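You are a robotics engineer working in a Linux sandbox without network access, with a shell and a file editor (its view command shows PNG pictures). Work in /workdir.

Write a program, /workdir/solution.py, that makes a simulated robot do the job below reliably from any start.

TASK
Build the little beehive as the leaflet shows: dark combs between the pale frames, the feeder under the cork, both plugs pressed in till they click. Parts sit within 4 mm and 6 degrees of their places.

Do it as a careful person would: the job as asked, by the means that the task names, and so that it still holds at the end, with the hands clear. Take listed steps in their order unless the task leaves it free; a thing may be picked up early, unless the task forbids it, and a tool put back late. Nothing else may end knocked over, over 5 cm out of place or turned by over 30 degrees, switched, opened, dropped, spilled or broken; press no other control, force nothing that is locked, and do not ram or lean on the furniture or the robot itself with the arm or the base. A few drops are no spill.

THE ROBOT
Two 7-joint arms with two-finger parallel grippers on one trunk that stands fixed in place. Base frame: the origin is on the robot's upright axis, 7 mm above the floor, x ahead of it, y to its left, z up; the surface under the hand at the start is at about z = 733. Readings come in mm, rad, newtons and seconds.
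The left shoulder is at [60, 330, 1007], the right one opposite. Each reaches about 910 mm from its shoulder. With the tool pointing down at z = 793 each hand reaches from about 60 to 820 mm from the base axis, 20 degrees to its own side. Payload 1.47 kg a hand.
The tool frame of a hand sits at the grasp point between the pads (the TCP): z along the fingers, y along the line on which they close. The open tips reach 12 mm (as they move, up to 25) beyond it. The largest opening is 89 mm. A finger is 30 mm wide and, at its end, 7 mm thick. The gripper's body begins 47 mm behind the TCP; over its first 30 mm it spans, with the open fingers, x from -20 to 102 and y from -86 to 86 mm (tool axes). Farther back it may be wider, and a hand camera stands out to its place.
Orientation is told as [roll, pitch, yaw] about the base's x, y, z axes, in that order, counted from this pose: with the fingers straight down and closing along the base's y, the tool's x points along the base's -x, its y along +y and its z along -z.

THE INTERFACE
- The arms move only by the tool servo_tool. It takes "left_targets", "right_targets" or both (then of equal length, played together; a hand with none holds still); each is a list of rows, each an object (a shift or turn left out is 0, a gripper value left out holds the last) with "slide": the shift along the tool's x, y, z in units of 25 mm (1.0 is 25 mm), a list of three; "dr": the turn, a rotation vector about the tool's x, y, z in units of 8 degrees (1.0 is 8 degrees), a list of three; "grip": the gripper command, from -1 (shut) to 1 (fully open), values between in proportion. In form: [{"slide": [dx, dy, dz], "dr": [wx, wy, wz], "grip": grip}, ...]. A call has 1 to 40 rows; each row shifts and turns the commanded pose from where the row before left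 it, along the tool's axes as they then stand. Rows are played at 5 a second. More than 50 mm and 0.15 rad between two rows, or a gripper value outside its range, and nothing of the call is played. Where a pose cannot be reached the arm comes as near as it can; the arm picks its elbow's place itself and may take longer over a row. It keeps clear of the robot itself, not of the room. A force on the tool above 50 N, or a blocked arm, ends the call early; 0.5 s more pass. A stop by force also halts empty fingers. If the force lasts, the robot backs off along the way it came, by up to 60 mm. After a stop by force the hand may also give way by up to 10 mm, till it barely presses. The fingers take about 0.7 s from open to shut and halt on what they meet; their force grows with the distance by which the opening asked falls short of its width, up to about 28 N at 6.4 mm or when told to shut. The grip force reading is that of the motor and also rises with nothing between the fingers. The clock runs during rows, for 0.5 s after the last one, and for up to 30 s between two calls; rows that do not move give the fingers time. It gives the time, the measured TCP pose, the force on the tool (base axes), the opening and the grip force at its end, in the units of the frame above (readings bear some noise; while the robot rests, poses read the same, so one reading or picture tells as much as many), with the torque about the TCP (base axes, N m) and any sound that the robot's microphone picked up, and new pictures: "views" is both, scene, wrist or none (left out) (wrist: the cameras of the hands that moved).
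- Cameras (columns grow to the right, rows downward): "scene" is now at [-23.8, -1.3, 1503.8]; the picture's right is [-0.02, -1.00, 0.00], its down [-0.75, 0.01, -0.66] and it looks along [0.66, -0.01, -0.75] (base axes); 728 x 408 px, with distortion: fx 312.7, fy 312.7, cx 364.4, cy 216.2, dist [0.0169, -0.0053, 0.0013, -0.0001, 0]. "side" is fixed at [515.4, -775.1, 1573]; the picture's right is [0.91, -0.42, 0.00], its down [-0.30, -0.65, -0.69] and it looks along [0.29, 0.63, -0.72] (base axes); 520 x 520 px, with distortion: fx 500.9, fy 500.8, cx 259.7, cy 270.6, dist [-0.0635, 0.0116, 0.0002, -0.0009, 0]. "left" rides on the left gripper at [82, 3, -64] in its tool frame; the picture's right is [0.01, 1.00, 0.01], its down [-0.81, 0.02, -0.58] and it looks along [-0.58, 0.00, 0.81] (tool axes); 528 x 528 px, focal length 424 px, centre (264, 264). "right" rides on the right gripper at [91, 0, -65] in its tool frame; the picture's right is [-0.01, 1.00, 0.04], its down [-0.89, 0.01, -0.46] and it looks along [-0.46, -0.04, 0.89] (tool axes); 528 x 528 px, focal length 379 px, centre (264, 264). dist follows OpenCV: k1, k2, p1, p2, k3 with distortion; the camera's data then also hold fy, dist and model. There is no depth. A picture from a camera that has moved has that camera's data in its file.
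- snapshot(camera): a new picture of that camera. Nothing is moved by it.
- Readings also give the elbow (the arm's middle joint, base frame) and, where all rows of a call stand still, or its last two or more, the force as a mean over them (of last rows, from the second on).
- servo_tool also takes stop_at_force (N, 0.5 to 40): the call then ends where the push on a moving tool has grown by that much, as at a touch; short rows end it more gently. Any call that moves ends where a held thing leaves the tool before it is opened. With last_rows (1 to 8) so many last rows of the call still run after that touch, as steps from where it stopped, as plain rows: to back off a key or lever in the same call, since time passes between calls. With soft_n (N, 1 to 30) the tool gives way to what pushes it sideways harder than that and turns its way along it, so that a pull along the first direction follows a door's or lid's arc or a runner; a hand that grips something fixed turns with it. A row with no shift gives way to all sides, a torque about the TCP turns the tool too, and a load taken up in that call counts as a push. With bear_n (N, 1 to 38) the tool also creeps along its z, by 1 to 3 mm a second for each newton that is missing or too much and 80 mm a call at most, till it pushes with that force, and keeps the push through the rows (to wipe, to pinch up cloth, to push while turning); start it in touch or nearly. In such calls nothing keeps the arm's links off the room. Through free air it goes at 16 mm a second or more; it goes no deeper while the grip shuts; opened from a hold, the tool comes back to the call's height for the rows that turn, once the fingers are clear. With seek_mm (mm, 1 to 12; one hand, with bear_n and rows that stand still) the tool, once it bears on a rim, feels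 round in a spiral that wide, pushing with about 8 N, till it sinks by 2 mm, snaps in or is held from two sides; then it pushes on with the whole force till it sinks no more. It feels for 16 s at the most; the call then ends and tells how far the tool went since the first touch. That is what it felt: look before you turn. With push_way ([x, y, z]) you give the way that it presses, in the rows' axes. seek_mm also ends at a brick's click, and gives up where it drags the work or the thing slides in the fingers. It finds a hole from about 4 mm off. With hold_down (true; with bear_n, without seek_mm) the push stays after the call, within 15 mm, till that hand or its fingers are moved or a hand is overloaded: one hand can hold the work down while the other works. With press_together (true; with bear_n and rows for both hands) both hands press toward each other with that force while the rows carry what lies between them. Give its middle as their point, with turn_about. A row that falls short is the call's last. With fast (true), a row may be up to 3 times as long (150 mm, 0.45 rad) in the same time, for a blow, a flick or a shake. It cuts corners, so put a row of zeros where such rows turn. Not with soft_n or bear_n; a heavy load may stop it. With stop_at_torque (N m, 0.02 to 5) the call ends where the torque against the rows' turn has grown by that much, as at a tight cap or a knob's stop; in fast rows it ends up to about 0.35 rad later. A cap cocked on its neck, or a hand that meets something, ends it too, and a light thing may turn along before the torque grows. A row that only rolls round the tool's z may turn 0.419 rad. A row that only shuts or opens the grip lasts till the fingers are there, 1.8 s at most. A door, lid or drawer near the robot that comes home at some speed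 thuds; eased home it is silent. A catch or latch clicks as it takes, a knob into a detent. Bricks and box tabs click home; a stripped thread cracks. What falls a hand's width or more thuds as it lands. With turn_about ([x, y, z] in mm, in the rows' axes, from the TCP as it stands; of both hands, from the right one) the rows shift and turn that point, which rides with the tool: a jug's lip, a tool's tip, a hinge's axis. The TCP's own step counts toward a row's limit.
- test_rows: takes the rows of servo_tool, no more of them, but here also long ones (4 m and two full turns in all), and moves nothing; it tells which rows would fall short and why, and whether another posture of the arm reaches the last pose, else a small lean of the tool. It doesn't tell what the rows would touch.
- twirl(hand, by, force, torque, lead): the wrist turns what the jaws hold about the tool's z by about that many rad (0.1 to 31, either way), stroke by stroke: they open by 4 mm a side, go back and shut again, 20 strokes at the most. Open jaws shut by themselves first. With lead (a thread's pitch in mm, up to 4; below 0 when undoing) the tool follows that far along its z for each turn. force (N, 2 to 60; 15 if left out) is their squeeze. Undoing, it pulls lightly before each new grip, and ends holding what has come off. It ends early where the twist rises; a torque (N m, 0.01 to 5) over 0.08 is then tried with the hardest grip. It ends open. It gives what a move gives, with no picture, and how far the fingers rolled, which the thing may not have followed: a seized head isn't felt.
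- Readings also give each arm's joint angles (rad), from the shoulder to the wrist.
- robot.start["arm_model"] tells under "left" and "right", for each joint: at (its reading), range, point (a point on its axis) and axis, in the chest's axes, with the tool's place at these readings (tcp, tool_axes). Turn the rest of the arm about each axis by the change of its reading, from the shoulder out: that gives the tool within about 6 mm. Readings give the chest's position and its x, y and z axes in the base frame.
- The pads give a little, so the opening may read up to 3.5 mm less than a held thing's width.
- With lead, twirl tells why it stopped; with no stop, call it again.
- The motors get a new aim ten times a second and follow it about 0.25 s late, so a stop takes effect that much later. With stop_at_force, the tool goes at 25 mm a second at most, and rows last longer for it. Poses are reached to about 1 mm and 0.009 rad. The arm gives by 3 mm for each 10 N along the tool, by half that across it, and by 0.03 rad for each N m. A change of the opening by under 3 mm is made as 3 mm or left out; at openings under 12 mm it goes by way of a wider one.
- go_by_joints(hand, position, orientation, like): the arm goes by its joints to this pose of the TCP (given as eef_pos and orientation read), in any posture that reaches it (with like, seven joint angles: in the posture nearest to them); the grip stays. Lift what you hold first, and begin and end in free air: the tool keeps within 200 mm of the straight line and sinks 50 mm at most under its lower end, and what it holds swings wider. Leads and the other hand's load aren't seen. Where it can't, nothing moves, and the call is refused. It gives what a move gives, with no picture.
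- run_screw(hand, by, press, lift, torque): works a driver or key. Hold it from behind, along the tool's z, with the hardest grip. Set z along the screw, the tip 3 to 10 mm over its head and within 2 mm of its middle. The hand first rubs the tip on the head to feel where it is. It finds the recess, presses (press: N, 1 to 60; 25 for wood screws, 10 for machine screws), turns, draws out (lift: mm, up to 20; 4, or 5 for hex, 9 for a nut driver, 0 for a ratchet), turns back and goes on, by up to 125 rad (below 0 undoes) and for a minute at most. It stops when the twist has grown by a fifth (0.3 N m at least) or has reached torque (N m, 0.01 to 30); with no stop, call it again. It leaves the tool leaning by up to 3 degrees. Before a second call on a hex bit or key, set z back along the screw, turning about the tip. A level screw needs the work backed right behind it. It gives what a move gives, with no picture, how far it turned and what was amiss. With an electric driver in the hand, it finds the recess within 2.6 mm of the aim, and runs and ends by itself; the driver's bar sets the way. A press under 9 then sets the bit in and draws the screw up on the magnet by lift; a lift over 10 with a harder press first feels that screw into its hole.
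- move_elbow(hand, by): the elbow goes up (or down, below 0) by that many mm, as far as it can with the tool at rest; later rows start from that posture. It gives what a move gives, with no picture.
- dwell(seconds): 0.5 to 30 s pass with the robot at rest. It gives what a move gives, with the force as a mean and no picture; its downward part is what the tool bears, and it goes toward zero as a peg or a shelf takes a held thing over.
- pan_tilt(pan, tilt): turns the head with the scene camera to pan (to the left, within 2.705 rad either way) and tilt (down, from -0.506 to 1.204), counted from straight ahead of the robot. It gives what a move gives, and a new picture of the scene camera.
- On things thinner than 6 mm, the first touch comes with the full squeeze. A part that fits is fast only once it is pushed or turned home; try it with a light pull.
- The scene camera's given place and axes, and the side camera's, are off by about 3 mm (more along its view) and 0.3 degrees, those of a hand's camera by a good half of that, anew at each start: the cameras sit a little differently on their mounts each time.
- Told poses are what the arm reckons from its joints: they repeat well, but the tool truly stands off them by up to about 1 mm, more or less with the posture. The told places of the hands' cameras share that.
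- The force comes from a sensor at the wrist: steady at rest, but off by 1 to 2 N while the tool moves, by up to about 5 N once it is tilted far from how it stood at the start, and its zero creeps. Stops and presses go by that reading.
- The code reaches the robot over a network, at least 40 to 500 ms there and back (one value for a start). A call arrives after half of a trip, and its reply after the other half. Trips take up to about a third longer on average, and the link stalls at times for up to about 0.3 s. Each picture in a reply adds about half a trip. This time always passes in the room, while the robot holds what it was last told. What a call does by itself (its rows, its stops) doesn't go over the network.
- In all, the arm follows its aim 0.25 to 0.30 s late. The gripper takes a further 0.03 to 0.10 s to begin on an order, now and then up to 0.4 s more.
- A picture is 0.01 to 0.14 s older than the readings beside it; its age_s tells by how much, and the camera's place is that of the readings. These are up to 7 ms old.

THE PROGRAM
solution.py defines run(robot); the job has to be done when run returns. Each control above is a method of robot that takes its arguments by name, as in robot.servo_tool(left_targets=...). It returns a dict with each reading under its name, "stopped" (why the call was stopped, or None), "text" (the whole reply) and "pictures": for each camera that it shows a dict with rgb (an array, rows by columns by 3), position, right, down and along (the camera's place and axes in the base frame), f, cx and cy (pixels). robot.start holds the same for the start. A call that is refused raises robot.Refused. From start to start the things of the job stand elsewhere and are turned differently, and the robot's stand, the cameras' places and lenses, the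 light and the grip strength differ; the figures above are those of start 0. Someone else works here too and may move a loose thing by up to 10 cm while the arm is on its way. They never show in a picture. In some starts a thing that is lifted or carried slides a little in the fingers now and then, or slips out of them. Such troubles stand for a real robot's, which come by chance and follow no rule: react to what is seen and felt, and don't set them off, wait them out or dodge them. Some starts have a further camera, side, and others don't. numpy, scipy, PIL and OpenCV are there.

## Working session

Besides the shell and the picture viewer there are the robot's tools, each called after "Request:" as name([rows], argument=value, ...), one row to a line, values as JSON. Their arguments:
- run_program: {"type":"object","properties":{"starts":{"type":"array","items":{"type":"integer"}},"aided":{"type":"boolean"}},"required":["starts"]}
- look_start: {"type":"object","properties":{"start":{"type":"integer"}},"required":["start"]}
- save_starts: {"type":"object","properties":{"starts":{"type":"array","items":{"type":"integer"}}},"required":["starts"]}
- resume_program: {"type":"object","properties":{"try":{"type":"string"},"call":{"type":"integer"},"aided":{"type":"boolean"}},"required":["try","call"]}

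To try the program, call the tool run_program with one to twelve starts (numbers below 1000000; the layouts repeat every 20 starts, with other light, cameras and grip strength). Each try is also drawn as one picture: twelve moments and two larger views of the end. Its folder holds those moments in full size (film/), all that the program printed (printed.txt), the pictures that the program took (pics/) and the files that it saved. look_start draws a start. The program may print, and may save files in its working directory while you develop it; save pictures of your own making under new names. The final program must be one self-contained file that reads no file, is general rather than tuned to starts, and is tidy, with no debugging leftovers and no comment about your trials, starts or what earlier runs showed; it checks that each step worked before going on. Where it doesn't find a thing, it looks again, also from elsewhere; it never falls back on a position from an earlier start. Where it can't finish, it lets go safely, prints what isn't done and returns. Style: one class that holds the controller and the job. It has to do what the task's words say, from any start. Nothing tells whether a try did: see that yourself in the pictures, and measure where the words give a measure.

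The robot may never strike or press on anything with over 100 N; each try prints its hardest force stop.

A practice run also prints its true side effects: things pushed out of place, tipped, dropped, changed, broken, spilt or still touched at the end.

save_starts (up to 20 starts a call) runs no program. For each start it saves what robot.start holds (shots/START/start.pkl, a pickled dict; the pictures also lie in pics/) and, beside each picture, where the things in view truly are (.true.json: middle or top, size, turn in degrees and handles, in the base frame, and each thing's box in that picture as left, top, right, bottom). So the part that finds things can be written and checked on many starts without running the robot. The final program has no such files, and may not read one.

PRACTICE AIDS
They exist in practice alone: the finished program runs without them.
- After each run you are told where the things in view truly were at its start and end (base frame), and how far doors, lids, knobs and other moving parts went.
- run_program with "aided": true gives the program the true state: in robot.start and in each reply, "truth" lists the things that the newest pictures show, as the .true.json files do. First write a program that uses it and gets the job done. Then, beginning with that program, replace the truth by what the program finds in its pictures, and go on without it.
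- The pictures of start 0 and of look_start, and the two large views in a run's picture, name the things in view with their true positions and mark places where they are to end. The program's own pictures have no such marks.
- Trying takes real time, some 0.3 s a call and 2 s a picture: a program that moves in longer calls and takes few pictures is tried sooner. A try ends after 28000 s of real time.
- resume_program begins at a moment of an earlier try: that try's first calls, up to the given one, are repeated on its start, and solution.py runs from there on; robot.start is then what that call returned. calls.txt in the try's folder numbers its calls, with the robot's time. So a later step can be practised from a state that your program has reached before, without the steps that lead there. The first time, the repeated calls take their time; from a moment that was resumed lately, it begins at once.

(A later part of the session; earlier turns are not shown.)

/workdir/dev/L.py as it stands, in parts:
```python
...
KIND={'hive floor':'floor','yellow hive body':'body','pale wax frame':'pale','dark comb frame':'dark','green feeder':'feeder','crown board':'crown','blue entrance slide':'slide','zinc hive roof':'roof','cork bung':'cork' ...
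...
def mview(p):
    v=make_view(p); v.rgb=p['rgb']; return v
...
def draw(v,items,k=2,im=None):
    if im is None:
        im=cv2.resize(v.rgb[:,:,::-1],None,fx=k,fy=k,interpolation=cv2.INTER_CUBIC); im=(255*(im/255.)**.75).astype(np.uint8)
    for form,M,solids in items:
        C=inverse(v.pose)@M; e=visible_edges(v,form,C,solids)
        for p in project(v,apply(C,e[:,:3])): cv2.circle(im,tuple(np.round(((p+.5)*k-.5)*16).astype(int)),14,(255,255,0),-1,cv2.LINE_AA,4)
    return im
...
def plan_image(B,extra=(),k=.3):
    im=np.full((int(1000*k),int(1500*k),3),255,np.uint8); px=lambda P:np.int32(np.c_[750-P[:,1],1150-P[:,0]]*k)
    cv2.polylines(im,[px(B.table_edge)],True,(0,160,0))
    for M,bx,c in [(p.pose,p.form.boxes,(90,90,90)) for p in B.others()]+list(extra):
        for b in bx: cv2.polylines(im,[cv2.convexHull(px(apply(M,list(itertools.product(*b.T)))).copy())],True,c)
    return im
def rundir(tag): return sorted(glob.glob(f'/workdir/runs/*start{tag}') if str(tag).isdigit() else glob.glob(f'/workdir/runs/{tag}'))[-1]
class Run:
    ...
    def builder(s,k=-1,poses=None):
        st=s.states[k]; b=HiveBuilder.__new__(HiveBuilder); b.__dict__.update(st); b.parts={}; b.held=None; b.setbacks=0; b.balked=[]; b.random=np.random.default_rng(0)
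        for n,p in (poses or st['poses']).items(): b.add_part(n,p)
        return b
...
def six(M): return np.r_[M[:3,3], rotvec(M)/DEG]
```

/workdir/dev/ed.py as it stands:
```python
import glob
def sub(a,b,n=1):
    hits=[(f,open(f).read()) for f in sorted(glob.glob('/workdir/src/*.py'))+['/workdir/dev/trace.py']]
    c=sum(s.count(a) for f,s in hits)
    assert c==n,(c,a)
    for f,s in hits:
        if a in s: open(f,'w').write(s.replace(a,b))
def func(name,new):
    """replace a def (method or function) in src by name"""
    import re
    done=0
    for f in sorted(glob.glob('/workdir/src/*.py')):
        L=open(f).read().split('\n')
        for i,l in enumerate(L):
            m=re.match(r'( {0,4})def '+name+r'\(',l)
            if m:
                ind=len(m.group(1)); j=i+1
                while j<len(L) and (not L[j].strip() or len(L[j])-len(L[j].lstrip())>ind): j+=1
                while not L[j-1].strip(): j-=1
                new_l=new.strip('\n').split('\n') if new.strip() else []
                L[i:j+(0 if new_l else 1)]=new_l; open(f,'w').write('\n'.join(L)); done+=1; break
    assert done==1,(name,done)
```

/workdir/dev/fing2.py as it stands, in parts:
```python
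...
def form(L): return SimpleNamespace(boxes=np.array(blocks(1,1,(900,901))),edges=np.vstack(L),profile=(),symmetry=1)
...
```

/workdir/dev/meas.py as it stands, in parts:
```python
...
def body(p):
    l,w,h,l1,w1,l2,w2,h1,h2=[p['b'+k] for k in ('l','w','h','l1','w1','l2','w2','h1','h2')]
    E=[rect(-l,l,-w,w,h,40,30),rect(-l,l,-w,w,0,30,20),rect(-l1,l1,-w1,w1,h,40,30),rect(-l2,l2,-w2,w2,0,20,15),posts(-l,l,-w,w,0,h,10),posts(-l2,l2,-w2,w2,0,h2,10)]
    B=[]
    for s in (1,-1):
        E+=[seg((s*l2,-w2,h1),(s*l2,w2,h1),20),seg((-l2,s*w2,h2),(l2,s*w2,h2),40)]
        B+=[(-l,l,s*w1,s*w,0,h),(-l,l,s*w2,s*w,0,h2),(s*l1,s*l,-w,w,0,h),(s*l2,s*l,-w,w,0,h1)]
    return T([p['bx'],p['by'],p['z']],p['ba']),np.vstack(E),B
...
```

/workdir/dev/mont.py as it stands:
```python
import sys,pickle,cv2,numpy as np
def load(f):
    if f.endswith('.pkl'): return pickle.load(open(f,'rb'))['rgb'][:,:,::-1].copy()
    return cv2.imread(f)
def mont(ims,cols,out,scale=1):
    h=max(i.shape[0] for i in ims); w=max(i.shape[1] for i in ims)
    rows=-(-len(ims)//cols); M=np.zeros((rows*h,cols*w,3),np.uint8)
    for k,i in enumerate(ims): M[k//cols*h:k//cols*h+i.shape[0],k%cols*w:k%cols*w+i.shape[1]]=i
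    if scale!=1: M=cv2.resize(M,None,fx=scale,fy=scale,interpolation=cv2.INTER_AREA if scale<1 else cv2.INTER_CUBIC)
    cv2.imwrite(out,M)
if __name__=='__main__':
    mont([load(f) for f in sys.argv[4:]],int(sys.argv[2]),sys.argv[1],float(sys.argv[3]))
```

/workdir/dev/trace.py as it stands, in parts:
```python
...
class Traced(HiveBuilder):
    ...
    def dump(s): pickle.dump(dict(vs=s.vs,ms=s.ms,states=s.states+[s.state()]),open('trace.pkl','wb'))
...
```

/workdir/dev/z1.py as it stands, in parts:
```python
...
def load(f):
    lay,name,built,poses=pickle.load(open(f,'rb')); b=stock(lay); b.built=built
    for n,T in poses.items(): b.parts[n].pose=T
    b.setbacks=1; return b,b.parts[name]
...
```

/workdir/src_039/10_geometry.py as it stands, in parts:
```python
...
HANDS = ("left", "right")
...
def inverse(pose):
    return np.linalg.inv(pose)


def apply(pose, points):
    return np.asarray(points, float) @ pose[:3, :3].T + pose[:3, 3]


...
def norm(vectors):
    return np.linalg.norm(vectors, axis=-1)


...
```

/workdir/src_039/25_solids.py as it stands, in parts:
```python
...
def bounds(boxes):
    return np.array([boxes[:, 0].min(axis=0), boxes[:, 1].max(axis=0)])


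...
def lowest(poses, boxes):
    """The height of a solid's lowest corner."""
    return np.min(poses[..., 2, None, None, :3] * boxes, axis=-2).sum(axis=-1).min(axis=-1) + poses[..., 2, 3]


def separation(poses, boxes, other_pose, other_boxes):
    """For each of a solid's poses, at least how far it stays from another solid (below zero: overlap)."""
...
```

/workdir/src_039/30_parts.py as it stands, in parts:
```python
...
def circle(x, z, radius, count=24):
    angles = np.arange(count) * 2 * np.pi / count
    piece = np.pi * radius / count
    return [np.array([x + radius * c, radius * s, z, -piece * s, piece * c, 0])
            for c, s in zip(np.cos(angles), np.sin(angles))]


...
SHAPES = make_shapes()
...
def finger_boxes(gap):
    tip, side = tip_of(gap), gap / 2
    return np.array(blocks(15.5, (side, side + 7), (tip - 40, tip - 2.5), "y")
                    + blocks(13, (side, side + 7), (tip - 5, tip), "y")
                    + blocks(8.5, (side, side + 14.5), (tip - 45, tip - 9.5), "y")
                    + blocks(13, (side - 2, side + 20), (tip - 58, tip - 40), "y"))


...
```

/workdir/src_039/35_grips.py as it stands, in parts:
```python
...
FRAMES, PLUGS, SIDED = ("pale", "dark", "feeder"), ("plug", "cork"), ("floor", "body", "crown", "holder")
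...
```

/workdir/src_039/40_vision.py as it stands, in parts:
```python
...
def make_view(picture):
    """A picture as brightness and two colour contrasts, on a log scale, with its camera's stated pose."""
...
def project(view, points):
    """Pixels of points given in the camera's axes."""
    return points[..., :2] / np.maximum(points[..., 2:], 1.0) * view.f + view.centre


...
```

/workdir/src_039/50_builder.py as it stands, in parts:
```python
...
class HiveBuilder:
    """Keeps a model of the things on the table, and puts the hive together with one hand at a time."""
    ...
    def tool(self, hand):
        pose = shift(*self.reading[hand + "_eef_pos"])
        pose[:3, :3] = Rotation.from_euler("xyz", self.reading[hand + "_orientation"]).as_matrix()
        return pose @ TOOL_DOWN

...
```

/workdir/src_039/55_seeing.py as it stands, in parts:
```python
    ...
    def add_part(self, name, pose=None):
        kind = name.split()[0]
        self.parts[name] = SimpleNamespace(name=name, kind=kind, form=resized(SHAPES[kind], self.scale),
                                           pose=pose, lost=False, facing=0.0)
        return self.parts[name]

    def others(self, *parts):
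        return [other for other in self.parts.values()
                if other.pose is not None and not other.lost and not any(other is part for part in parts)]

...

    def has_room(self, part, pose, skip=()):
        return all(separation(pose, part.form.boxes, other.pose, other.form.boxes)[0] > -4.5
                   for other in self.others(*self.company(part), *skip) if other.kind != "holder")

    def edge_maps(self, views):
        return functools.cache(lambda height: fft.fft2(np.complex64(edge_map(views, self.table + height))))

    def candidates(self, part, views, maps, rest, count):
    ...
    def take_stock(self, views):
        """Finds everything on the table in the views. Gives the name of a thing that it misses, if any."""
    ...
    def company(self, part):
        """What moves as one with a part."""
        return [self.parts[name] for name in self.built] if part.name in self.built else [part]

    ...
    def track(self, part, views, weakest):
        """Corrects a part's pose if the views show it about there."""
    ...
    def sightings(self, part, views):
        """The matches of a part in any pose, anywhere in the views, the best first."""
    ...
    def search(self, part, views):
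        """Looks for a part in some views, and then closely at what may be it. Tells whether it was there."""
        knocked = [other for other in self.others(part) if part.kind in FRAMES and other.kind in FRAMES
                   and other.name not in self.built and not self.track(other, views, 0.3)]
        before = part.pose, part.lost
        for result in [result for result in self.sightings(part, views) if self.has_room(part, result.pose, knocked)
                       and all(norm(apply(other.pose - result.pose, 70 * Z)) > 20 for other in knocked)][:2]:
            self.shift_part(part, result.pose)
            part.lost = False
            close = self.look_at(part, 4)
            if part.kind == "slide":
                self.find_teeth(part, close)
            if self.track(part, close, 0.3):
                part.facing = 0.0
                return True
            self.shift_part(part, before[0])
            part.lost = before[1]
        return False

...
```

```bash
cd /workdir && cat > dev/U.py <<'EOF'
from L import *
import json
class Plain:
    """untraced run: views from pics/"""
    def __init__(s,tag):
        s.d=rundir(tag); n=int(s.d.split('start')[-1]); s.st=pickle.load(open(f'/workdir/shots/{n}/start.pkl','rb'))
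        s.files={int(f.split('/')[-1].split('_')[0]):f for f in glob.glob(s.d+'/pics/*.png') if '/000_' not in f and ('left' in f or 'right' in f)}; s.ids=sorted(s.files)
        B=s.B=HiveBuilder(SimpleNamespace(start=s.st)); s.m={h:inverse(B.tool(h))@make_view(s.st['pictures'][h]).pose for h in HANDS}
    def view(s,i,gap=89):
        f=s.files[i]; j=json.load(open(f[:-3]+'json')); v=mview({**{k:np.array(x) if isinstance(x,list) else x for k,x in j.items()},'rgb':cv2.imread(f)[:,:,::-1]})
        v.hand='left' if 'left' in f else 'right'; v.tool=v.stated@inverse(s.m[v.hand]); v.pose=v.stated@s.B.mount_errors[v.hand]; v.fingers=v.tool,finger_boxes(gap)+[[-1.5],[1.5]]; v.id=i
        s.B.mounts[v.hand]=inverse(v.tool)@v.pose; return v
    def views(s,a,b): return [s.view(i) for i in s.ids if a<=i<=b]
    def stock(s):
        c=f'/tmp/plain_{s.d.split("/")[-1]}.pkl'; B=s.B
        if not os.path.exists(c):
            print(s.ids[:20]); print(B.take_stock([s.view(i) for i in [i for i in s.ids if i>3][:16]]))
            pickle.dump((B.table,B.scale,B.mount_errors,B.table_edge,B.mounts,{p.name:p.pose for p in B.others()}),open(c,'wb'))
        B.table,B.scale,B.mount_errors,B.table_edge,B.mounts,poses=pickle.load(open(c,'rb'))
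        for n,p in poses.items(): B.add_part(n,p)
        B.parts['leaflet'].form=SHAPES['leaflet']; return B
EOF
cat > dev/u1.py <<'EOF'
from U import *
R=Plain('039_start166'); B=R.stock(); body=B.parts['body']; print(B.table,B.scale,six(body.pose),six(B.parts['leaflet'].pose))
vs=R.views(106,120)
rs=B.sightings(body,vs)
for r in rs[:4]: print(six(r.pose),r.quality,r.pieces,[(o.name,round(float(separation(r.pose,body.form.boxes,o.pose,o.form.boxes)[0]),1)) for o in B.others(body) if separation(r.pose,body.form.boxes,o.pose,o.form.boxes)[0]<20])
cv2.imwrite('/tmp/p.png',plan_image(B,[(rs[0].pose,body.form.boxes,(0,0,255))],.45))
L=B.parts['leaflet']; ims=[]
for v in R.views(100,100)+R.views(125,133):
    im=draw(v,[(body.form,rs[0].pose,[])],1)
    for b in L.form.boxes:
        C=np.array(list(itertools.product(*b.T)))
        for i,j in itertools.combinations(range(8),2):
            if bin(i^j).count('1')==1:
                P=apply(inverse(v.pose)@L.pose,np.linspace(C[i],C[j],60)); P=P[P[:,2]>30]
                if len(P):
                    for p in project(v,P): cv2.circle(im,tuple(np.int32(p)),1,(0,0,255),-1)
    ims.append(im)
p=cv2.resize(cv2.imread('/tmp/p.png'),(528,352)); ims=ims[:5]+[np.vstack([p,np.zeros((176,528,3),np.uint8)])]
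cv2.imwrite('/tmp/m1.png',np.vstack([np.hstack(ims[:3]),np.hstack(ims[3:6])]))
EOF
dev/py u1.py; grep -n -i "leaflet" src/*.py
```

```text
[5, 7, 9, 12, 14, 16, 19, 22, 25, 28, 30, 32, 35, 37, 40, 42, 46, 49, 54, 56]
None
737.7580889303468 0.9938051863976464 [ 927.76 -174.84  737.76    0.      0.    -67.87] [892.   176.   737.76   2.09 -59.97   3.63]
[ 875.02 -163.88  737.76    0.      0.    -69.72] 0.7093038693999337 3128.333841813246 [('leaflet', -6.0)]
[ 875.02 -163.88  737.76    0.      0.    -69.72] 0.7092515334952999 3128.334025908263 [('leaflet', -6.0)]
[ 875.02 -163.88  737.76    0.      0.    -69.72] 0.7086857796641113 3128.3340741099205 [('leaflet', -6.0)]
[ 875.06 -163.97  855.19 -147.67  102.85   -0.03] 0.5072066640409012 2375.996169348297 [('leaflet', -6.0)]
src/30_parts.py:125:        leaflet=shape(blocks((0, 340), 212, (-60, 2)), step=100),
src/35_grips.py:2:# ---------------------------------------------------------------- the leaflet's steps, and how to hold each part
src/35_grips.py:9:# In the leaflet's order: each part with the part that takes it, and its place there.
src/55_seeing.py:131:        """Finds the table's outline by its colour, the wall along its left edge, and the white leaflet."""
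src/55_seeing.py:156:        self.add_part("leaflet", max(found, key=lambda item: item[0])[1]).form = SHAPES["leaflet"]
src/80_job.py:141:        """Does the leaflet's steps in their order, and stops at one that can't be done."""
```

View /tmp/m1.png

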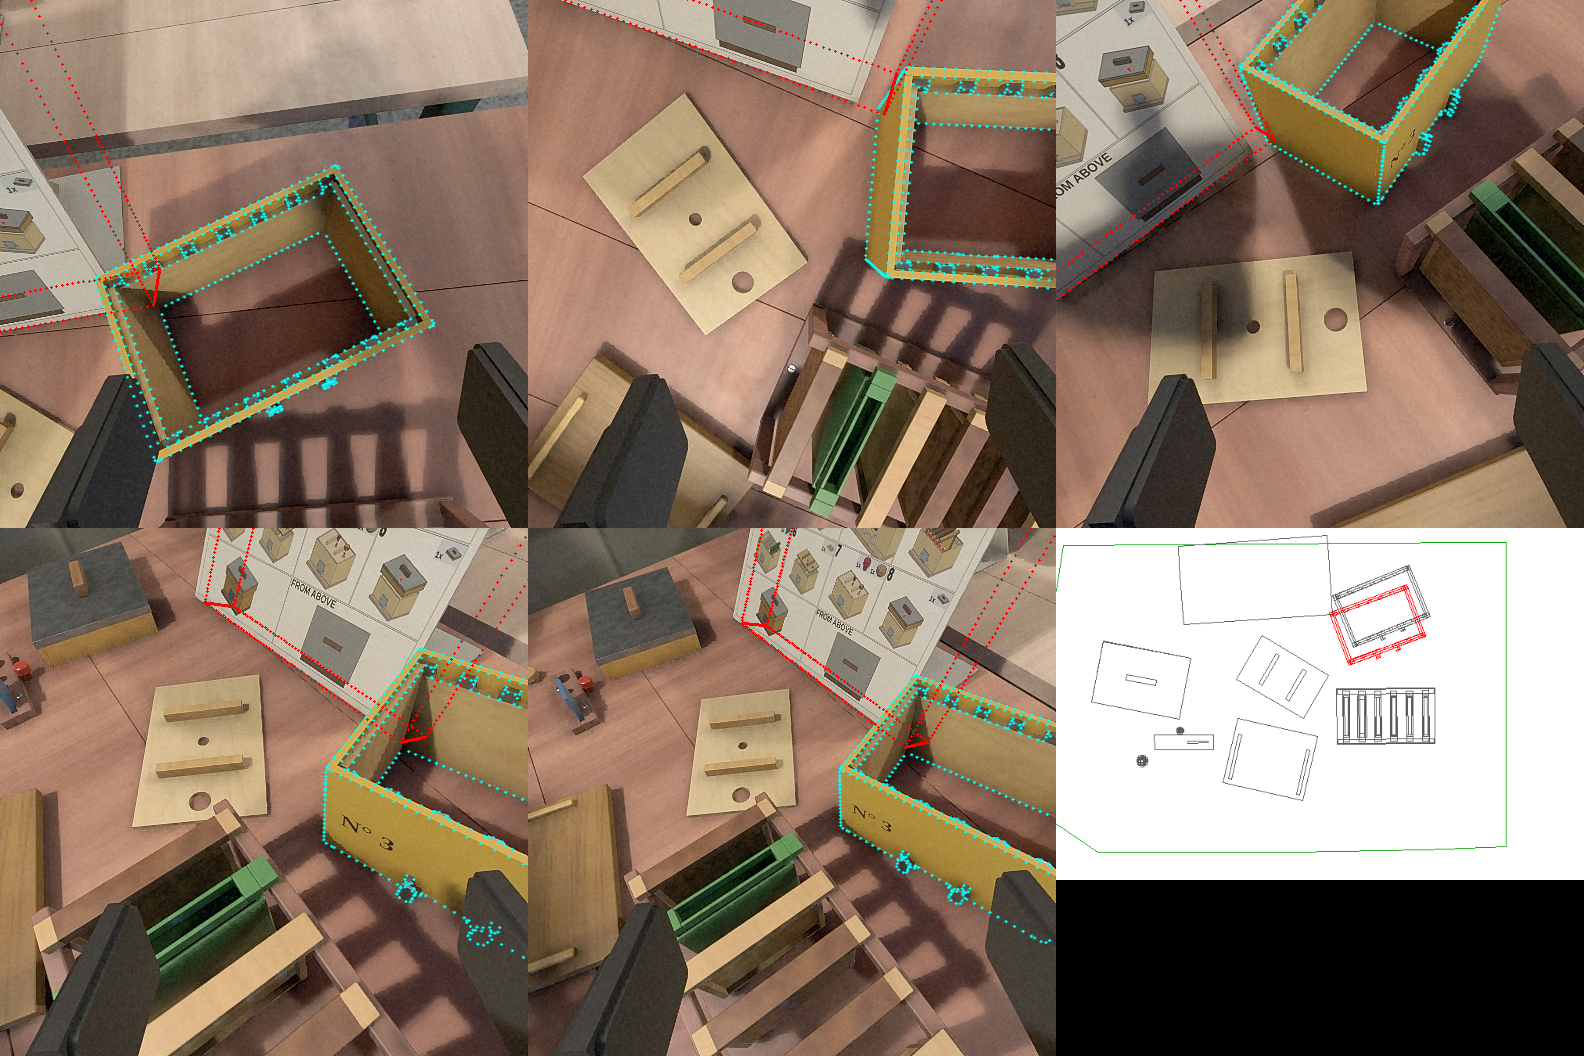

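```bash
cd /workdir; sed -n '95,165p' src/30_parts.py; cat dev/z8.py; for r in 038_start143 038_start156 038_start147; do echo == $r; awk '/DROPPED cork/{f=1} f' runs/$r/log.txt | grep -E " m[0-9]+ cork v[0-9]+\+3" | awk '{k=$4; if($6>q[k]){q[k]=$6; l[k]=$0}} END{for(k in l) print l[k]}' | sort -n | cut -c1-130 | head -14; done
```

```text
            + blocks((111.7, 117.8), 79.4, (100, RIM_TOP), "x") + blocks((105.8, 117.8), 79.4, (0, LEDGE_TOP), "x")
            + blocks(110, (67.1, 79.4), (0, 12)) + blocks((20, 110), (-79.4, -67.1), (0, 12), "x")
            + blocks((30.7, 36.7), (-86.9, -79), (0, GUIDE_TOP), "x")
            + blocks((24.5, 36.7), (-89.6, -86.7), (0, 26.7), "x") + teeth)
    bar = blocks(9.5, 72.2, (FRAME_TOP - LUG, FRAME_TOP))
    frame = bar + blocks(8, (53.9, 59.1), (0, 95), "y") + blocks(8, 59.1, (0, 6)) + blocks(5, 55, (3, 95))
    feeder = (blocks(9.5, (47.5, 72.1), (FRAME_TOP - LUG, FRAME_TOP), "y") + blocks(12.9, 59, (0, 87.6))
              + blocks((6.5, 9.5), 59, (85, FRAME_TOP), "x") + blocks(9.5, (47.5, 59), (85, FRAME_TOP), "y"))

    def seams(at):
        return [piece for y in (-at, at) for piece in line((-9.5, y, FRAME_TOP), (9.5, y, FRAME_TOP), 4)]

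    rack = (blocks(140.5, 79, (0, 5)) + blocks(138.4, (64.8, 77), (89, 103.5), "y")
            + blocks((122.8, 138.4), (64.8, 77), (0, 100), "xy"))
    return dict(
        floor=shape(blocks(117.0, 93.7, (0, 19.5)) + blocks((95.3, 104.7), (-50, 80), (FLOOR_TOP, 27.3), "x")),
        body=shape(body),
        slide=shape(blocks(29.75, 3, (0, SLIDE_TOP)), step=4, symmetry=2),
        pale=shape(frame, step=5, symmetry=2),
        dark=shape(frame, seams(60.8), step=5, symmetry=2),
        feeder=shape(feeder, seams(59), step=5, symmetry=2),
        crown=shape(blocks(110.8, 72.4, (0, CROWN_TOP)) + blocks((38.7, 50.2), 49.1, (1, BATTEN_TOP), "x"),
                    circle(0, CROWN_TOP, 6.7) + circle(CORK_X, CROWN_TOP, 12.1)),
        plug=turned((5.2, 0), (6.4, 1.5), (6.4, 12.3), (10.8, 12.3), (10.8, 22.9), (9.5, 24.5)),
        cork=turned((10.8, 0), (11.9, 1.5), (11.9, CORK_DEPTH),
                    (15.0, CORK_DEPTH), (16.9, 7.1), (16.9, 16.5), (15.4, 18.5)),
        roof=shape(blocks(128, 89.3, (40, ROOF_TOP)) + blocks(127, 88.2, (0, 42))
                   + blocks(43.6, 8.5, (42, 65.6)), symmetry=2),
        rack=shape(rack, symmetry=2),
        full_rack=shape(rack + [box + seat[:3, 3] for seat in RACK_SEATS for box in bar], symmetry=2),
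        leaflet=shape(blocks((0, 340), 212, (-60, 2)), step=100),
        wall=shape(blocks((WALL_GAP, 400), 1500, (-700, 1200)), step=1000),
        holder=shape(blocks((-124.3, 43.6), 21.4, (0, 13.2)), circle(-99, 13.2, 12.5), step=5))


SHAPES = make_shapes()


def tip_of(gap):
    """How far the finger tips reach beyond the TCP."""
    return np.interp(gap, [0, 20, 40, 60, WIDEST], [24.1, 24.9, 23.7, 20.7, 12.1])


def finger_boxes(gap):
    tip, side = tip_of(gap), gap / 2
    return np.array(blocks(15.5, (side, side + 7), (tip - 40, tip - 2.5), "y")
                    + blocks(13, (side, side + 7), (tip - 5, tip), "y")
                    + blocks(8.5, (side, side + 14.5), (tip - 45, tip - 9.5), "y")
                    + blocks(13, (side - 2, side + 20), (tip - 58, tip - 40), "y"))


def finger_marks():
    """The outline of the wide open fingers as the hand's camera sees it, in the tool's axes."""
    ends = (((-10.5, 44.4, 10.6), (11.5, 44.4, 10.6)), ((-14.5, 44.4, -19), (-14.5, 44.4, 7.5)),
            ((15.75, 51.35, 2), (15.75, 51.35, 9)), ((15.75, 47, 9.7), (15.75, 50.4, 9.7)),
            ((9.05, 57.4, -24), (9.05, 57.4, -2.5)))
    marks = [piece for pair in ends for side in (-1, 1) for piece in line(*np.multiply(pair, [1, side, 1]), 3)]
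    return shape(blocks(1, 1, (-101, -100)), marks)


def gripper_boxes(gap, camera):
    return np.array([*finger_boxes(gap), *blocks(15, 55 + 0.37 * gap, (-75, -36)), *blocks(21, 55, (-80, -45)),
                     *blocks(38, 55, (-190, -75)), *blocks((-60, 0), 18, (-115, -67)),
                     *blocks((0, camera[0]), 8, (-140, camera[2] - 10)), camera + [[-18, -24, -36], [30, 24, 10]]])


# Tests on the two colour contrasts: red against green, and yellow against blue.
TINTS = dict(slide=lambda red, yellow: (red < -0.12) & (yellow < 0.05),
             feeder=lambda red, yellow: (red < -0.15) & (yellow > -0.25),
             plug=lambda red, yellow: red - 0.5 * yellow > 0.6)

from L import *
for tag in sys.argv[1:]:
    r=Run(tag); seen={}
    for k,m in enumerate(r.ms):
        if m['name'] in PLUGS and 2<=len(m['views'])<=4 and m['q']>.36:
            key=(m['name'],m['views'][0])
            if key not in seen or (m['q']-.3)*m['n']>(r.ms[seen[key]]['q']-.3)*r.ms[seen[key]]['n']: seen[key]=k
    out=[]
    for (n,_),k in seen.items():
        m=r.ms[k]; b=r.builder(poses=m['poses']); b.built=['floor']; p=b.parts.get(n) or b.add_part(n); V=[r.view(i) for i in m['views']]
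        T=b.find_lie(p,V,m['pose']).pose; S=(3,3,3,4,4,4)

        t0,t1=tilt_of(m['pose'])/DEG,tilt_of(T)/DEG
        out.append(f"{n[0]}{t1:.0f}{'!was%.0f'%t0 if abs(t0-t1)>10 else ''}")
    print(tag[-3:],*out,flush=True)
== 038_start143
525   m523 cork v180+3 q 0.36 w 0.22 n 324 d [0.9 0 -0.3 0.7 -11.3 -4.2] err 58.6 204.7 -132.8 tilt 68.8/59 UNSURE
533   m582 cork v184+3 q 0.36 w 0.25 n 371 d [-0.3 -0.2 -0.9 -1.2 -1.1 3] err 57.9 207.4 -129.4 tilt 69.5/59
555   m663 cork v194+3 q 0.46 w 0.38 n 106 d [3 1.2 -3.6 2.4 -3.7 2] err 43.0 207.5 -139.0 tilt 136.2/59
563   m710 cork v198+3 q 0.47 w 0.37 n 159 d [-0.3 0.3 -0.8 0.6 8 0.4] err 51.6 206.8 -138.0 tilt 128.2/59
586   m804 cork v208+3 q 0.34 w 0.21 n 369 d [0.9 0.9 -4.1 -0.2 0.3 0.3] err 359.4 193.1 -128.9 tilt 75.5/59 UNSURE
596   m805 cork v212+3 q 0.42 w 0.33 n 266 d [-4.7 1.2 -1.2 1.7 -1 9.8] err 350.9 195.6 -123.7 tilt 98.5/59
648   m869 cork v233+3 q 0.19 w 0.11 n 441 d [3.7 2 10.9 1.7 3.3 -1.2] err 354.6 197.6 -112.8 tilt 76.3/59 UNSURE
671   m977 cork v243+3 q 0.38 w 0.25 n 460 d [-4.6 -0.5 -3.8 -0.7 -1.1 0.9] err 406.1 178.8 -83.1 tilt 105.8/59
691   m1072 cork v253+3 q 0.44 w 0.40 n 236 d [1.7 0.5 -1.1 -3.5 -5.9 0] err 62.5 325.3 -133.2 tilt 170.8/59
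707   m1104 cork v261+3 q 0.64 w 0.59 n 32 d [0.4 -0.2 0 1.7 -0.9 0] err 61.0 324.6 -138.1 tilt 12.6/59
723   m1112 cork v269+3 q 0.47 w 0.40 n 134 d [-3.6 0.3 -2.2 -6.6 0.4 1.3] err 58.0 324.7 -135.2 tilt 168.1/59
743   m1231 cork v279+3 q 0.51 w 0.39 n 40 d [-1.4 -0.6 -0.1 0.1 -0.4 0] err 59.6 324.7 -137.3 tilt 8.0/59
751   m1262 cork v283+3 q 0.54 w 0.48 n 56 d [-4.4 -5.3 -2.8 0.1 3.2 0.1] err 60.9 327.1 -135.1 tilt 176.8/59
771   m1360 cork v293+3 q 0.59 w 0.58 n 46 d [1.2 -0.6 -1.3 -1 -7 0] err 64.2 324.4 -136.5 tilt 171.4/59
== 038_start156
590   m617 cork v207+3 q 0.35 w 0.26 n 401 d [3.9 -0.3 -2.7 -3.5 -12.5 3.2] err 203.5 -142.6 734.1 tilt 82.0/97 UNSURE
624   m739 cork v223+3 q 0.35 w 0.31 n 76 d [4.4 4.2 -4.2 4.7 1.1 -0.2] err 212.7 -52.3 725.5 tilt 4.8/97 UNSURE
634   m772 cork v227+3 q 0.39 w 0.30 n 37 d [-1.7 0.6 -2.1 5.8 -0.3 0] err 203.9 -139.6 723.6 tilt 5.8/97
656   m894 cork v237+3 q 0.33 w 0.23 n 359 d [0.7 3.9 1 -0.6 -3.3 -1.3] err 42.6 -687.1 756.4 tilt 74.8/97 UNSURE
668   m930 cork v241+3 q 0.35 w 0.24 n 426 d [4.1 -3.1 -7 1.2 -1.2 -4.5] err 61.1 -652.1 734.4 tilt 71.5/97 UNSURE
689   m1018 cork v251+3 q 0.20 w 0.13 n 480 d [-0.4 0.6 -1.3 -0.3 0.4 3.7] err 153.7 21.7 769.4 tilt 83.8/97 UNSURE
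697   m1054 cork v255+3 q 0.26 w 0.13 n 474 d [1.1 -0.6 2.3 -3.4 -7.2 3.5] err 199.7 -2.8 756.9 tilt 66.1/97 UNSURE
720   m1126 cork v265+3 q 0.33 w 0.25 n 483 d [-7.6 9.6 -1.8 -2.7 -1 -2.8] err 135.5 -468.3 761.1 tilt 82.8/97 UNSURE
728   m1170 cork v269+3 q 0.36 w 0.32 n 661 d [-6.7 1.8 0.5 -3.6 4.1 3] err 116.5 -467.5 775.3 tilt 135.7/97 UNSURE
751   m1265 cork v279+3 q 0.60 w 0.79 n 20 d [1.2 0.6 -0.8 0.5 0.9 0] err 227.6 -22.3 723.5 tilt 12.1/97
775   m1304 cork v291+3 q 0.55 w 0.58 n 28 d [0.5 0 0 -1.9 -0.7 0] err 227.9 -22.2 724.1 tilt 10.7/97
796   m1395 cork v301+3 q 0.53 w 0.41 n 39 d [3.5 0.5 -3.6 0.4 -2.8 0] err 231.1 -22.3 725.3 tilt 170.6/97
814   m1435 cork v309+3 q 0.44 w 0.33 n 231 d [0.5 0 -0.2 0.5 -1.8 0] err 228.3 -21.3 728.9 tilt 170.1/97
830   m1442 cork v317+3 q 0.42 w 0.30 n 32 d [2.5 -0.2 -9.4 -1.5 -0.4 1.1] err 229.7 -21.7 719.8 tilt 34.7/97
== 038_start147
636   m598 cork v227+3 q 0.43 w 0.38 n 354 d [-0.4 0.6 -5.6 0.5 -1 0] err 0.2 0.1 -5.6 tilt 1.1/180
686   m649 cork v244+3 q 0.39 w 0.30 n 530 d [2.6 5.6 0.6 -0.8 0.3 5.8] err 0.5 -0.1 0.6 tilt 98.4/97
706   m740 cork v254+3 q 0.39 w 0.29 n 528 d [-0.4 0.2 0.5 -0.8 -1.5 1] err 0.9 -0.2 1.0 tilt 99.6/97
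727   m832 cork v264+3 q 0.39 w 0.29 n 525 d [-0.6 0.2 0.8 -1.1 -2.6 -0.4] err 0.6 -0.0 1.0 tilt 99.0/97
760   m1010 cork v280+3 q 0.49 w 0.29 n 32 d [0.5 0.5 0.5 4.2 3.2 0] err -57.9 238.3 -13.6 tilt 12.3/97
815   m1193 cork v306+3 q 0.40 w 0.31 n 518 d [2.7 5.9 1.2 -0.8 0.3 5.7] err 0.7 0.2 1.1 tilt 98.4/97
835   m1282 cork v316+3 q 0.38 w 0.25 n 539 d [-0.6 0.6 0.3 0 -0.4 -0.9] err 0.6 -0.1 0.7 tilt 98.3/97
843   m1315 cork v320+3 q 0.37 w 0.28 n 547 d [-0.4 0.5 0.5 -0.2 -0.9 -1.4] err 0.7 -0.1 1.0 tilt 98.8/97
888   m1549 cork v342+3 q 0.55 w 0.53 n 24 d [-1 -1.6 0.2 -0.2 -1.8 0] err -59.2 236.9 -13.0 tilt 7.2/97
910   m1640 cork v352+3 q 0.39 w 0.32 n 73 d [2.2 1.8 -0.6 -3 0.3 0] err -57.3 238.8 -13.3 tilt 18.5/97
955   m1762 cork v372+3 q 0.41 w 0.33 n 515 d [2.7 5.5 0.6 -1 0 5.9] err 0.7 -0.1 0.6 tilt 98.8/97
992   m1807 cork v385+3 q 0.48 w 0.43 n 356 d [0.6 0.1 -0.3 -0.6 -0.4 0] err -0.3 -0.2 0.2 tilt 0.5/0
```

```bash
cd /workdir && cat src/25_solids.py; sed -n '1,94p' src/30_parts.py; grep -n "def is_sure" -A6 src/*.py; grep -n "lost" src/60_moving.py src/65_planning.py
```

```text
# ---------------------------------------------------------------- solids made of boxes

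def unhidden(eye, points, solids):
    """Which points the eye sees past the solids, each a pose and its boxes."""
    def crossed(start, rays, boxes):
        ends = (boxes[:, :, :, None] - start[:, None]) / (rays.T + 1e-9)
        enter, leave = ends.min(axis=1).max(axis=1), ends.max(axis=1).min(axis=1)
        return ((enter < leave) & (enter < 1) & (leave > 0)).any(axis=0)

    seen = np.ones(len(points), bool)
    for pose, boxes in solids:
        back = np.linalg.inv(pose)
        start, rays = apply(back, eye), (points - eye) @ back[:3, :3].T
        near = seen & crossed(start, rays, bounds(boxes)[None])
        if near.any():
            seen[near] = ~crossed(start, rays[near], boxes + [[0.3], [-0.3]])
    return seen


def bounds(boxes):
    return np.array([boxes[:, 0].min(axis=0), boxes[:, 1].max(axis=0)])


def corners_of(boxes):
    return np.array(list(itertools.product(*bounds(boxes).T)))


def lowest(poses, boxes):
    """The height of a solid's lowest corner."""
    return np.min(poses[..., 2, None, None, :3] * boxes, axis=-2).sum(axis=-1).min(axis=-1) + poses[..., 2, 3]


def separation(poses, boxes, other_pose, other_boxes):
    """For each of a solid's poses, at least how far it stays from another solid (below zero: overlap)."""
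    relative = inverse(other_pose) @ np.reshape(poses, (-1, 4, 4))
    own = relative[:, :3, :3].transpose(0, 2, 1)
    crossed = np.cross(own[:, :, None], np.eye(3)).reshape(-1, 9, 3) + 1e-9
    axes = np.hstack([own, np.broadcast_to(np.eye(3), own.shape), crossed / norm(crossed)[..., None]])
    axes = axes.transpose(0, 2, 1)
    middles = (boxes.mean(axis=1) @ own + relative[:, None, :3, 3]) @ axes
    radii = (boxes[:, 1] - boxes[:, 0]) / 2 @ np.abs(own @ axes)
    other_middles = other_boxes.mean(axis=1) @ axes
    other_radii = (other_boxes[:, 1] - other_boxes[:, 0]) / 2 @ np.abs(axes)
    gaps = np.abs(middles[:, :, None] - other_middles[:, None]) - radii[:, :, None] - other_radii[:, None]
    return gaps.max(axis=3).min(axis=(1, 2))


def distance(points, pose, boxes):
    """How far points lie outside a solid."""
    local = apply(inverse(pose), points)[..., None, :]
    return norm(local - np.clip(local, boxes[:, 0], boxes[:, 1])).min(axis=-1)


# ---------------------------------------------------------------- shapes
# Each shape has its origin in the middle of its underside. The hive's front is at -y.
# The sizes are nominal: the kit's own scale is measured.

def blocks(x, y, z, mirror=""):
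    """Boxes (low and high corner) from three ranges; one number stands for a range about zero."""
    box = np.array([(-span, span) if np.isscalar(span) else span for span in (x, y, z)], float).T
    signs = itertools.product((1, -1)[:1 + ("x" in mirror)], (1, -1)[:1 + ("y" in mirror)], (1,))
    return [np.sort(box * sign, axis=0) for sign in signs]


def line(start, end, step=8.0):
    """Pieces of an edge: rows of a middle and a vector along the piece."""
    start, span = np.array(start, float), np.subtract(end, start)
    count = max(2, round(norm(span) / step))
    return [np.r_[start + span * (k + 0.5) / count, span / count] for k in range(count)]


def circle(x, z, radius, count=24):
    angles = np.arange(count) * 2 * np.pi / count
    piece = np.pi * radius / count
    return [np.array([x + radius * c, radius * s, z, -piece * s, piece * c, 0])
            for c, s in zip(np.cos(angles), np.sin(angles))]


def outline(boxes, step=8.0):
    """The pieces of the edges that a solid made of these boxes has."""
    solid, pieces = np.array(boxes), {}
    for box, axis, sides in itertools.product(solid, range(3), itertools.product((0, 1), repeat=2)):
        across = [(axis + 1) % 3, (axis + 2) % 3]
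        ends = box.copy()
        ends[:, across] = box[sides, across]
        around = np.zeros((4, 1, 3))
        around[:, 0, across] = list(itertools.product((-0.2, 0.2), repeat=2))
        for piece in line(*ends, step) if norm(ends[1] - ends[0]) > 4 else ():
            probes = piece[:3] + around
            if ((probes > solid[:, 0]) & (probes < solid[:, 1])).all(axis=2).any(axis=1).sum() % 2:
                pieces[(axis,) + tuple(np.round(piece[:3] / np.where(piece[3:], 2.5, 0.5)))] = piece
    return list(pieces.values())


def shape(boxes, marks=(), step=8.0, symmetry=1):
    """A solid of boxes, with further edges marked on it."""
    return SimpleNamespace(boxes=np.array(boxes), edges=np.array(outline(boxes, step) + list(marks)),
                           profile=(), symmetry=symmetry)


def turned(*profile):
    """A round solid, from the radius and height of its profile's corners."""
    boxes = [box for (wide, bottom), (narrow, top) in zip(profile, profile[1:]) if top > bottom + 3
             for angle in np.radians([15, 35, 55, 75])
             for box in blocks(*min(wide, narrow) * np.array([np.cos(angle), np.sin(angle)]), (bottom, top))]
    return SimpleNamespace(boxes=np.array(boxes), edges=np.zeros((0, 6)),
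                           profile=np.array([(0, 0), *profile, (0, profile[-1][1])]), symmetry=0)


def resized(form, scale):
    return SimpleNamespace(boxes=form.boxes * scale, edges=form.edges * scale,
                           profile=np.multiply(form.profile, scale), symmetry=form.symmetry)


def edges_from(form, eye):
    """The pieces of a shape's edges and outlines that face an eye, which is given in the shape's axes."""
    edges = [form.edges]
    for before, here, after in zip(form.profile, form.profile[1:], form.profile[2:]):
        ring = np.array(circle(0, here[1], here[0], 32))
        sight = np.c_[ring[:, :2] @ eye[:2] / here[0], np.full(len(ring), eye[2])] - here
        normals = np.array([here - before, after - here])[:, ::-1] * [1, -1]
        edges.append(ring[(sight @ normals.T > 0).any(axis=1)])
        if here[0] == after[0] < norm(eye[:2]):
            for side in (-1, 1):
                around = turn(z=np.arctan2(eye[1], eye[0]) + side * np.arccos(here[0] / norm(eye[:2])))
                edges.append(line(*apply(around, np.insert([here, after], 1, 0, axis=1)), 1.5))
    edges = np.vstack(edges)
    return edges[unhidden(eye, edges[:, :3], [(np.eye(4), form.boxes)])]


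FLOOR_TOP, CLEAT_X, CLEAT_TOP, SEAT_Y = 21.4, 100.0, 29.6, 15.0
RIM_TOP, LEDGE_TOP, REBATE_TOP, WALL_X, WALL_Y = 118.2, 112.2, 102.0, 111.8, 73.2
SLOT_PITCH, RACK_PITCH, FRAME_TOP, LUG = 34.6, 45.43, 99.0, 9.0
RAIL_TOP, GROOVE_Y, GUIDE_TOP, SLIDE_TOP = 105.4, -83.05, 29.5, 56.8
CROWN_TOP, BATTEN_X, BATTEN_TOP, CORK_X = 5.1, 44.5, 18.9, 86.4
PLUG_DEPTH, CORK_DEPTH = 10.8, 4.9
ROOF_TOP, HANDLE_TOP, ROOF_SKIRT = 44.5, 67.0, 15.0
WALL_GAP = 55.0
RACK_SEATS = [shift((k - 2.5) * RACK_PITCH, 0, RAIL_TOP + LUG - FRAME_TOP) for k in range(6)]


def make_shapes():
    """The parts of the kit and the things round them, by kind."""
    teeth = [box for k in range(4) for box in
             blocks((k * SLOT_PITCH - 5.5, k * SLOT_PITCH + 5.5), (67.1, 74), (100, 112), "xy")]
    body = (blocks(117.8, (73.1, 79.4), (100, RIM_TOP), "y") + blocks(117.8, (67.1, 79.4), (9, REBATE_TOP), "y")
src/40_vision.py:134:def is_sure(result, weakest=0.2):
src/40_vision.py-135-    return result.quality > 0.36 and result.weakest > weakest
src/40_vision.py-136-
src/40_vision.py-137-
src/40_vision.py-138-# ---------------------------------------------------------------- maps of the table
src/40_vision.py-139-
src/40_vision.py-140-# Poses of the left hand that show its half of the table: x, y, z, heading and lean.
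src/60_moving.py:119:            held.part.pose, held.part.lost = self.tool(hand) @ held.pose, True
```

```bash
cd /workdir && cat > dev/e40.py <<'EOF'
from ed import *
func('has_room','''    def has_room(self, part, pose, skip=()):
        """Whether a part can lie so among the other things. Of a plug only the head counts: it may be in a hole."""
        boxes, rough = (part.form.boxes[-4:], ()) if part.kind in PLUGS else (part.form.boxes, ("holder", "leaflet"))
        return lowest(pose, part.form.boxes) > self.table - 6 and all(
            separation(pose, boxes, other.pose, other.form.boxes)[0] > -4.5
            for other in self.others(*self.company(part), *skip) if other.kind not in rough)
''')
sub("            if self.track(part, close, 0.3):\n","            if self.track(part, close, 0.3) and self.has_room(part, part.pose, knocked):\n")
EOF
dev/py e40.py; cat > dev/u2.py <<'EOF'
from L import *
# every 6-view search for a plug: sightings with room, error to truth
for tag in sys.argv[1:]:
    r=Run(tag); seen={}
    for k,m in enumerate(r.ms):
        if m['name'] in PLUGS and 5<=len(m['views'])<=6: seen.setdefault((m['name'],m['views'][0]),k)
    for (n,v0),k in list(seen.items())[:9]:
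        m=r.ms[k]; b=r.builder(poses=m['poses']); b.parts['leaflet'].form=SHAPES['leaflet']; b.built=[x for x in b.built if x not in (n,'roof','cork')]; p=b.parts.get(n) or b.add_part(n,np.eye(4)); V=[r.view(i) for i in m['views']]
        tr=[t for v in V for t in v.truth or [] if KIND.get(t['name'])==n]
        t0=time.time(); rs=[x for x in b.sightings(p,V) if b.has_room(p,x.pose)]
        c=lambda x: apply(x.pose,bounds(p.form.boxes).mean(0))
        print(tag[-3:],n,v0,'true',tr and (np.round(tr[0]['centre']),tr[0]['tilt'],len(tr)),[(int(norm(c(x)-tr[0]['centre'])) if tr else c(x).round(),round(x.quality,2),int(x.pieces)) for x in rs[:4]],f'{time.time()-t0:.0f}s',flush=True)
EOF
(dev/py u2.py 038_start143 > /tmp/a.txt &  dev/py u2.py 038_start156 038_start147 > /tmp/b.txt; wait); sleep 5; cat /tmp/a.txt /tmp/b.txt | sed 's/np.float64//g; s/array//g'
```

```text
143 plug 132 true (([536., 160., 751.]), 70, 6) [(0, (0.61), 326), (9, (0.44), 351), (4, (0.4), 378), (9, (0.4), 338)] 3s
143 cork 174 true (([537.,   7., 882.]), 59, 6) [(315, (0.41), 200), (317, (0.39), 117)] 6s
143 cork 188 true (([537.,   7., 882.]), 59, 6) [(666, (0.39), 52)] 6s
143 cork 202 true (([537.,   7., 882.]), 59, 6) [(424, (0.39), 238), (423, (0.4), 170), (523, (0.37), 91)] 6s
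143 cork 237 true (([537.,   7., 882.]), 59, 6) [(453, (0.36), 455)] 5s
143 cork 247 true (([537.,   7., 882.]), 59, 6) [(445, (0.37), 554), (442, (0.37), 429)] 5s
143 cork 273 true (([537.,   7., 882.]), 59, 6) [(187, (0.39), 241), (184, (0.39), 253), (16, (0.38), 149)] 5s
143 cork 287 true (([537.,   7., 882.]), 59, 6) [(461, (0.36), 394), (468, (0.45), 138)] 5s
143 cork 309 true (([537.,   7., 882.]), 59, 6) [(450, (0.42), 446), (446, (0.37), 724), (706, (0.39), 182), (441, (0.38), 193)] 5s
156 plug 146 true (([707.,   2., 741.]), 70, 6) [(0, (0.6), 266), (4, (0.42), 300), (2, (0.41), 262), (5, (0.41), 250)] 3s
156 cork 201 true (([313., 154.,   9.]), 97, 6) [] 6s
156 cork 211 true (([514., 284.,   9.]), 97, 6) [] 6s
156 cork 217 true (([514., 284.,   9.]), 97, 6) [(984, (0.43), 106), (877, (0.38), 57)] 6s
156 cork 231 true (([514., 284.,   9.]), 97, 6) [(1003, (0.39), 493), (1015, (0.37), 516), (987, (0.36), 557), (1032, (0.36), 543)] 7s
156 cork 245 true (([514., 284.,   9.]), 97, 6) [(791, (0.42), 98), (774, (0.41), 86), (772, (0.43), 72)] 6s
156 cork 259 true (([514., 284.,   9.]), 97, 6) [(911, (0.38), 621), (914, (0.42), 384), (910, (0.38), 562), (898, (0.39), 425)] 7s
156 cork 273 true (([514., 284.,   9.]), 97, 6) [(853, (0.38), 417)] 6s
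156 cork 295 true (([514., 284.,   9.]), 97, 6) [(781, (0.41), 18)] 6s
147 plug 179 true (([617., 154., 749.]), 70, 6) [(0, (0.53), 416), (0, (0.52), 416)] 2s
147 cork 221 true (([519., 193., 749.]), 180, 6) [(0, (0.44), 913), (0, (0.44), 913), (5, (0.44), 496), (3, (0.39), 525)] 5s
147 cork 248 true (([605., 145., 755.]), 97, 6) [(1, (0.44), 566)] 5s
147 cork 258 true (([605., 145., 755.]), 97, 6) [(1, (0.37), 568)] 5s
147 cork 268 true (([605., 145., 755.]), 97, 6) [] 5s
147 cork 274 true (([605., 145., 755.]), 97, 6) [] 5s
147 cork 284 true (([605., 145., 755.]), 97, 6) [] 5s
147 cork 290 true (([605., 145., 755.]), 97, 6) [] 6s
147 cork 296 true (([605., 145., 755.]), 97, 6) [] 5s
```

```bash
cd /workdir && diff -r src_039 src; ls runs | tail -3; cat src/[1-8]*.py | diff - solution.py | head -30
```

```text
diff -r src_039/55_seeing.py src/55_seeing.py
41,42c41,45
<         return all(separation(pose, part.form.boxes, other.pose, other.form.boxes)[0] > -4.5
<                    for other in self.others(*self.company(part), *skip) if other.kind != "holder")
---
>         """Whether a part can lie so among the other things. Of a plug only the head counts: it may be in a hole."""
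>         boxes, rough = (part.form.boxes[-4:], ()) if part.kind in PLUGS else (part.form.boxes, ("holder", "leaflet"))
>         return lowest(pose, part.form.boxes) > self.table - 6 and all(
>             separation(pose, boxes, other.pose, other.form.boxes)[0] > -4.5
>             for other in self.others(*self.company(part), *skip) if other.kind not in rough)
363c366
<             if self.track(part, close, 0.3):
---
>             if self.track(part, close, 0.3) and self.has_room(part, part.pose, knocked):
039_start169
039_start170
039_start171
983,987c983,984
<         """Whether a part can lie so among the other things. Of a plug only the head counts: it may be in a hole."""
<         boxes, rough = (part.form.boxes[-4:], ()) if part.kind in PLUGS else (part.form.boxes, ("holder", "leaflet"))
<         return lowest(pose, part.form.boxes) > self.table - 6 and all(
<             separation(pose, boxes, other.pose, other.form.boxes)[0] > -4.5
<             for other in self.others(*self.company(part), *skip) if other.kind not in rough)
---
>         return all(separation(pose, part.form.boxes, other.pose, other.form.boxes)[0] > -4.5
>                    for other in self.others(*self.company(part), *skip) if other.kind != "holder")
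1308c1305
<             if self.track(part, close, 0.3) and self.has_room(part, part.pose, knocked):
---
>             if self.track(part, close, 0.3):
```

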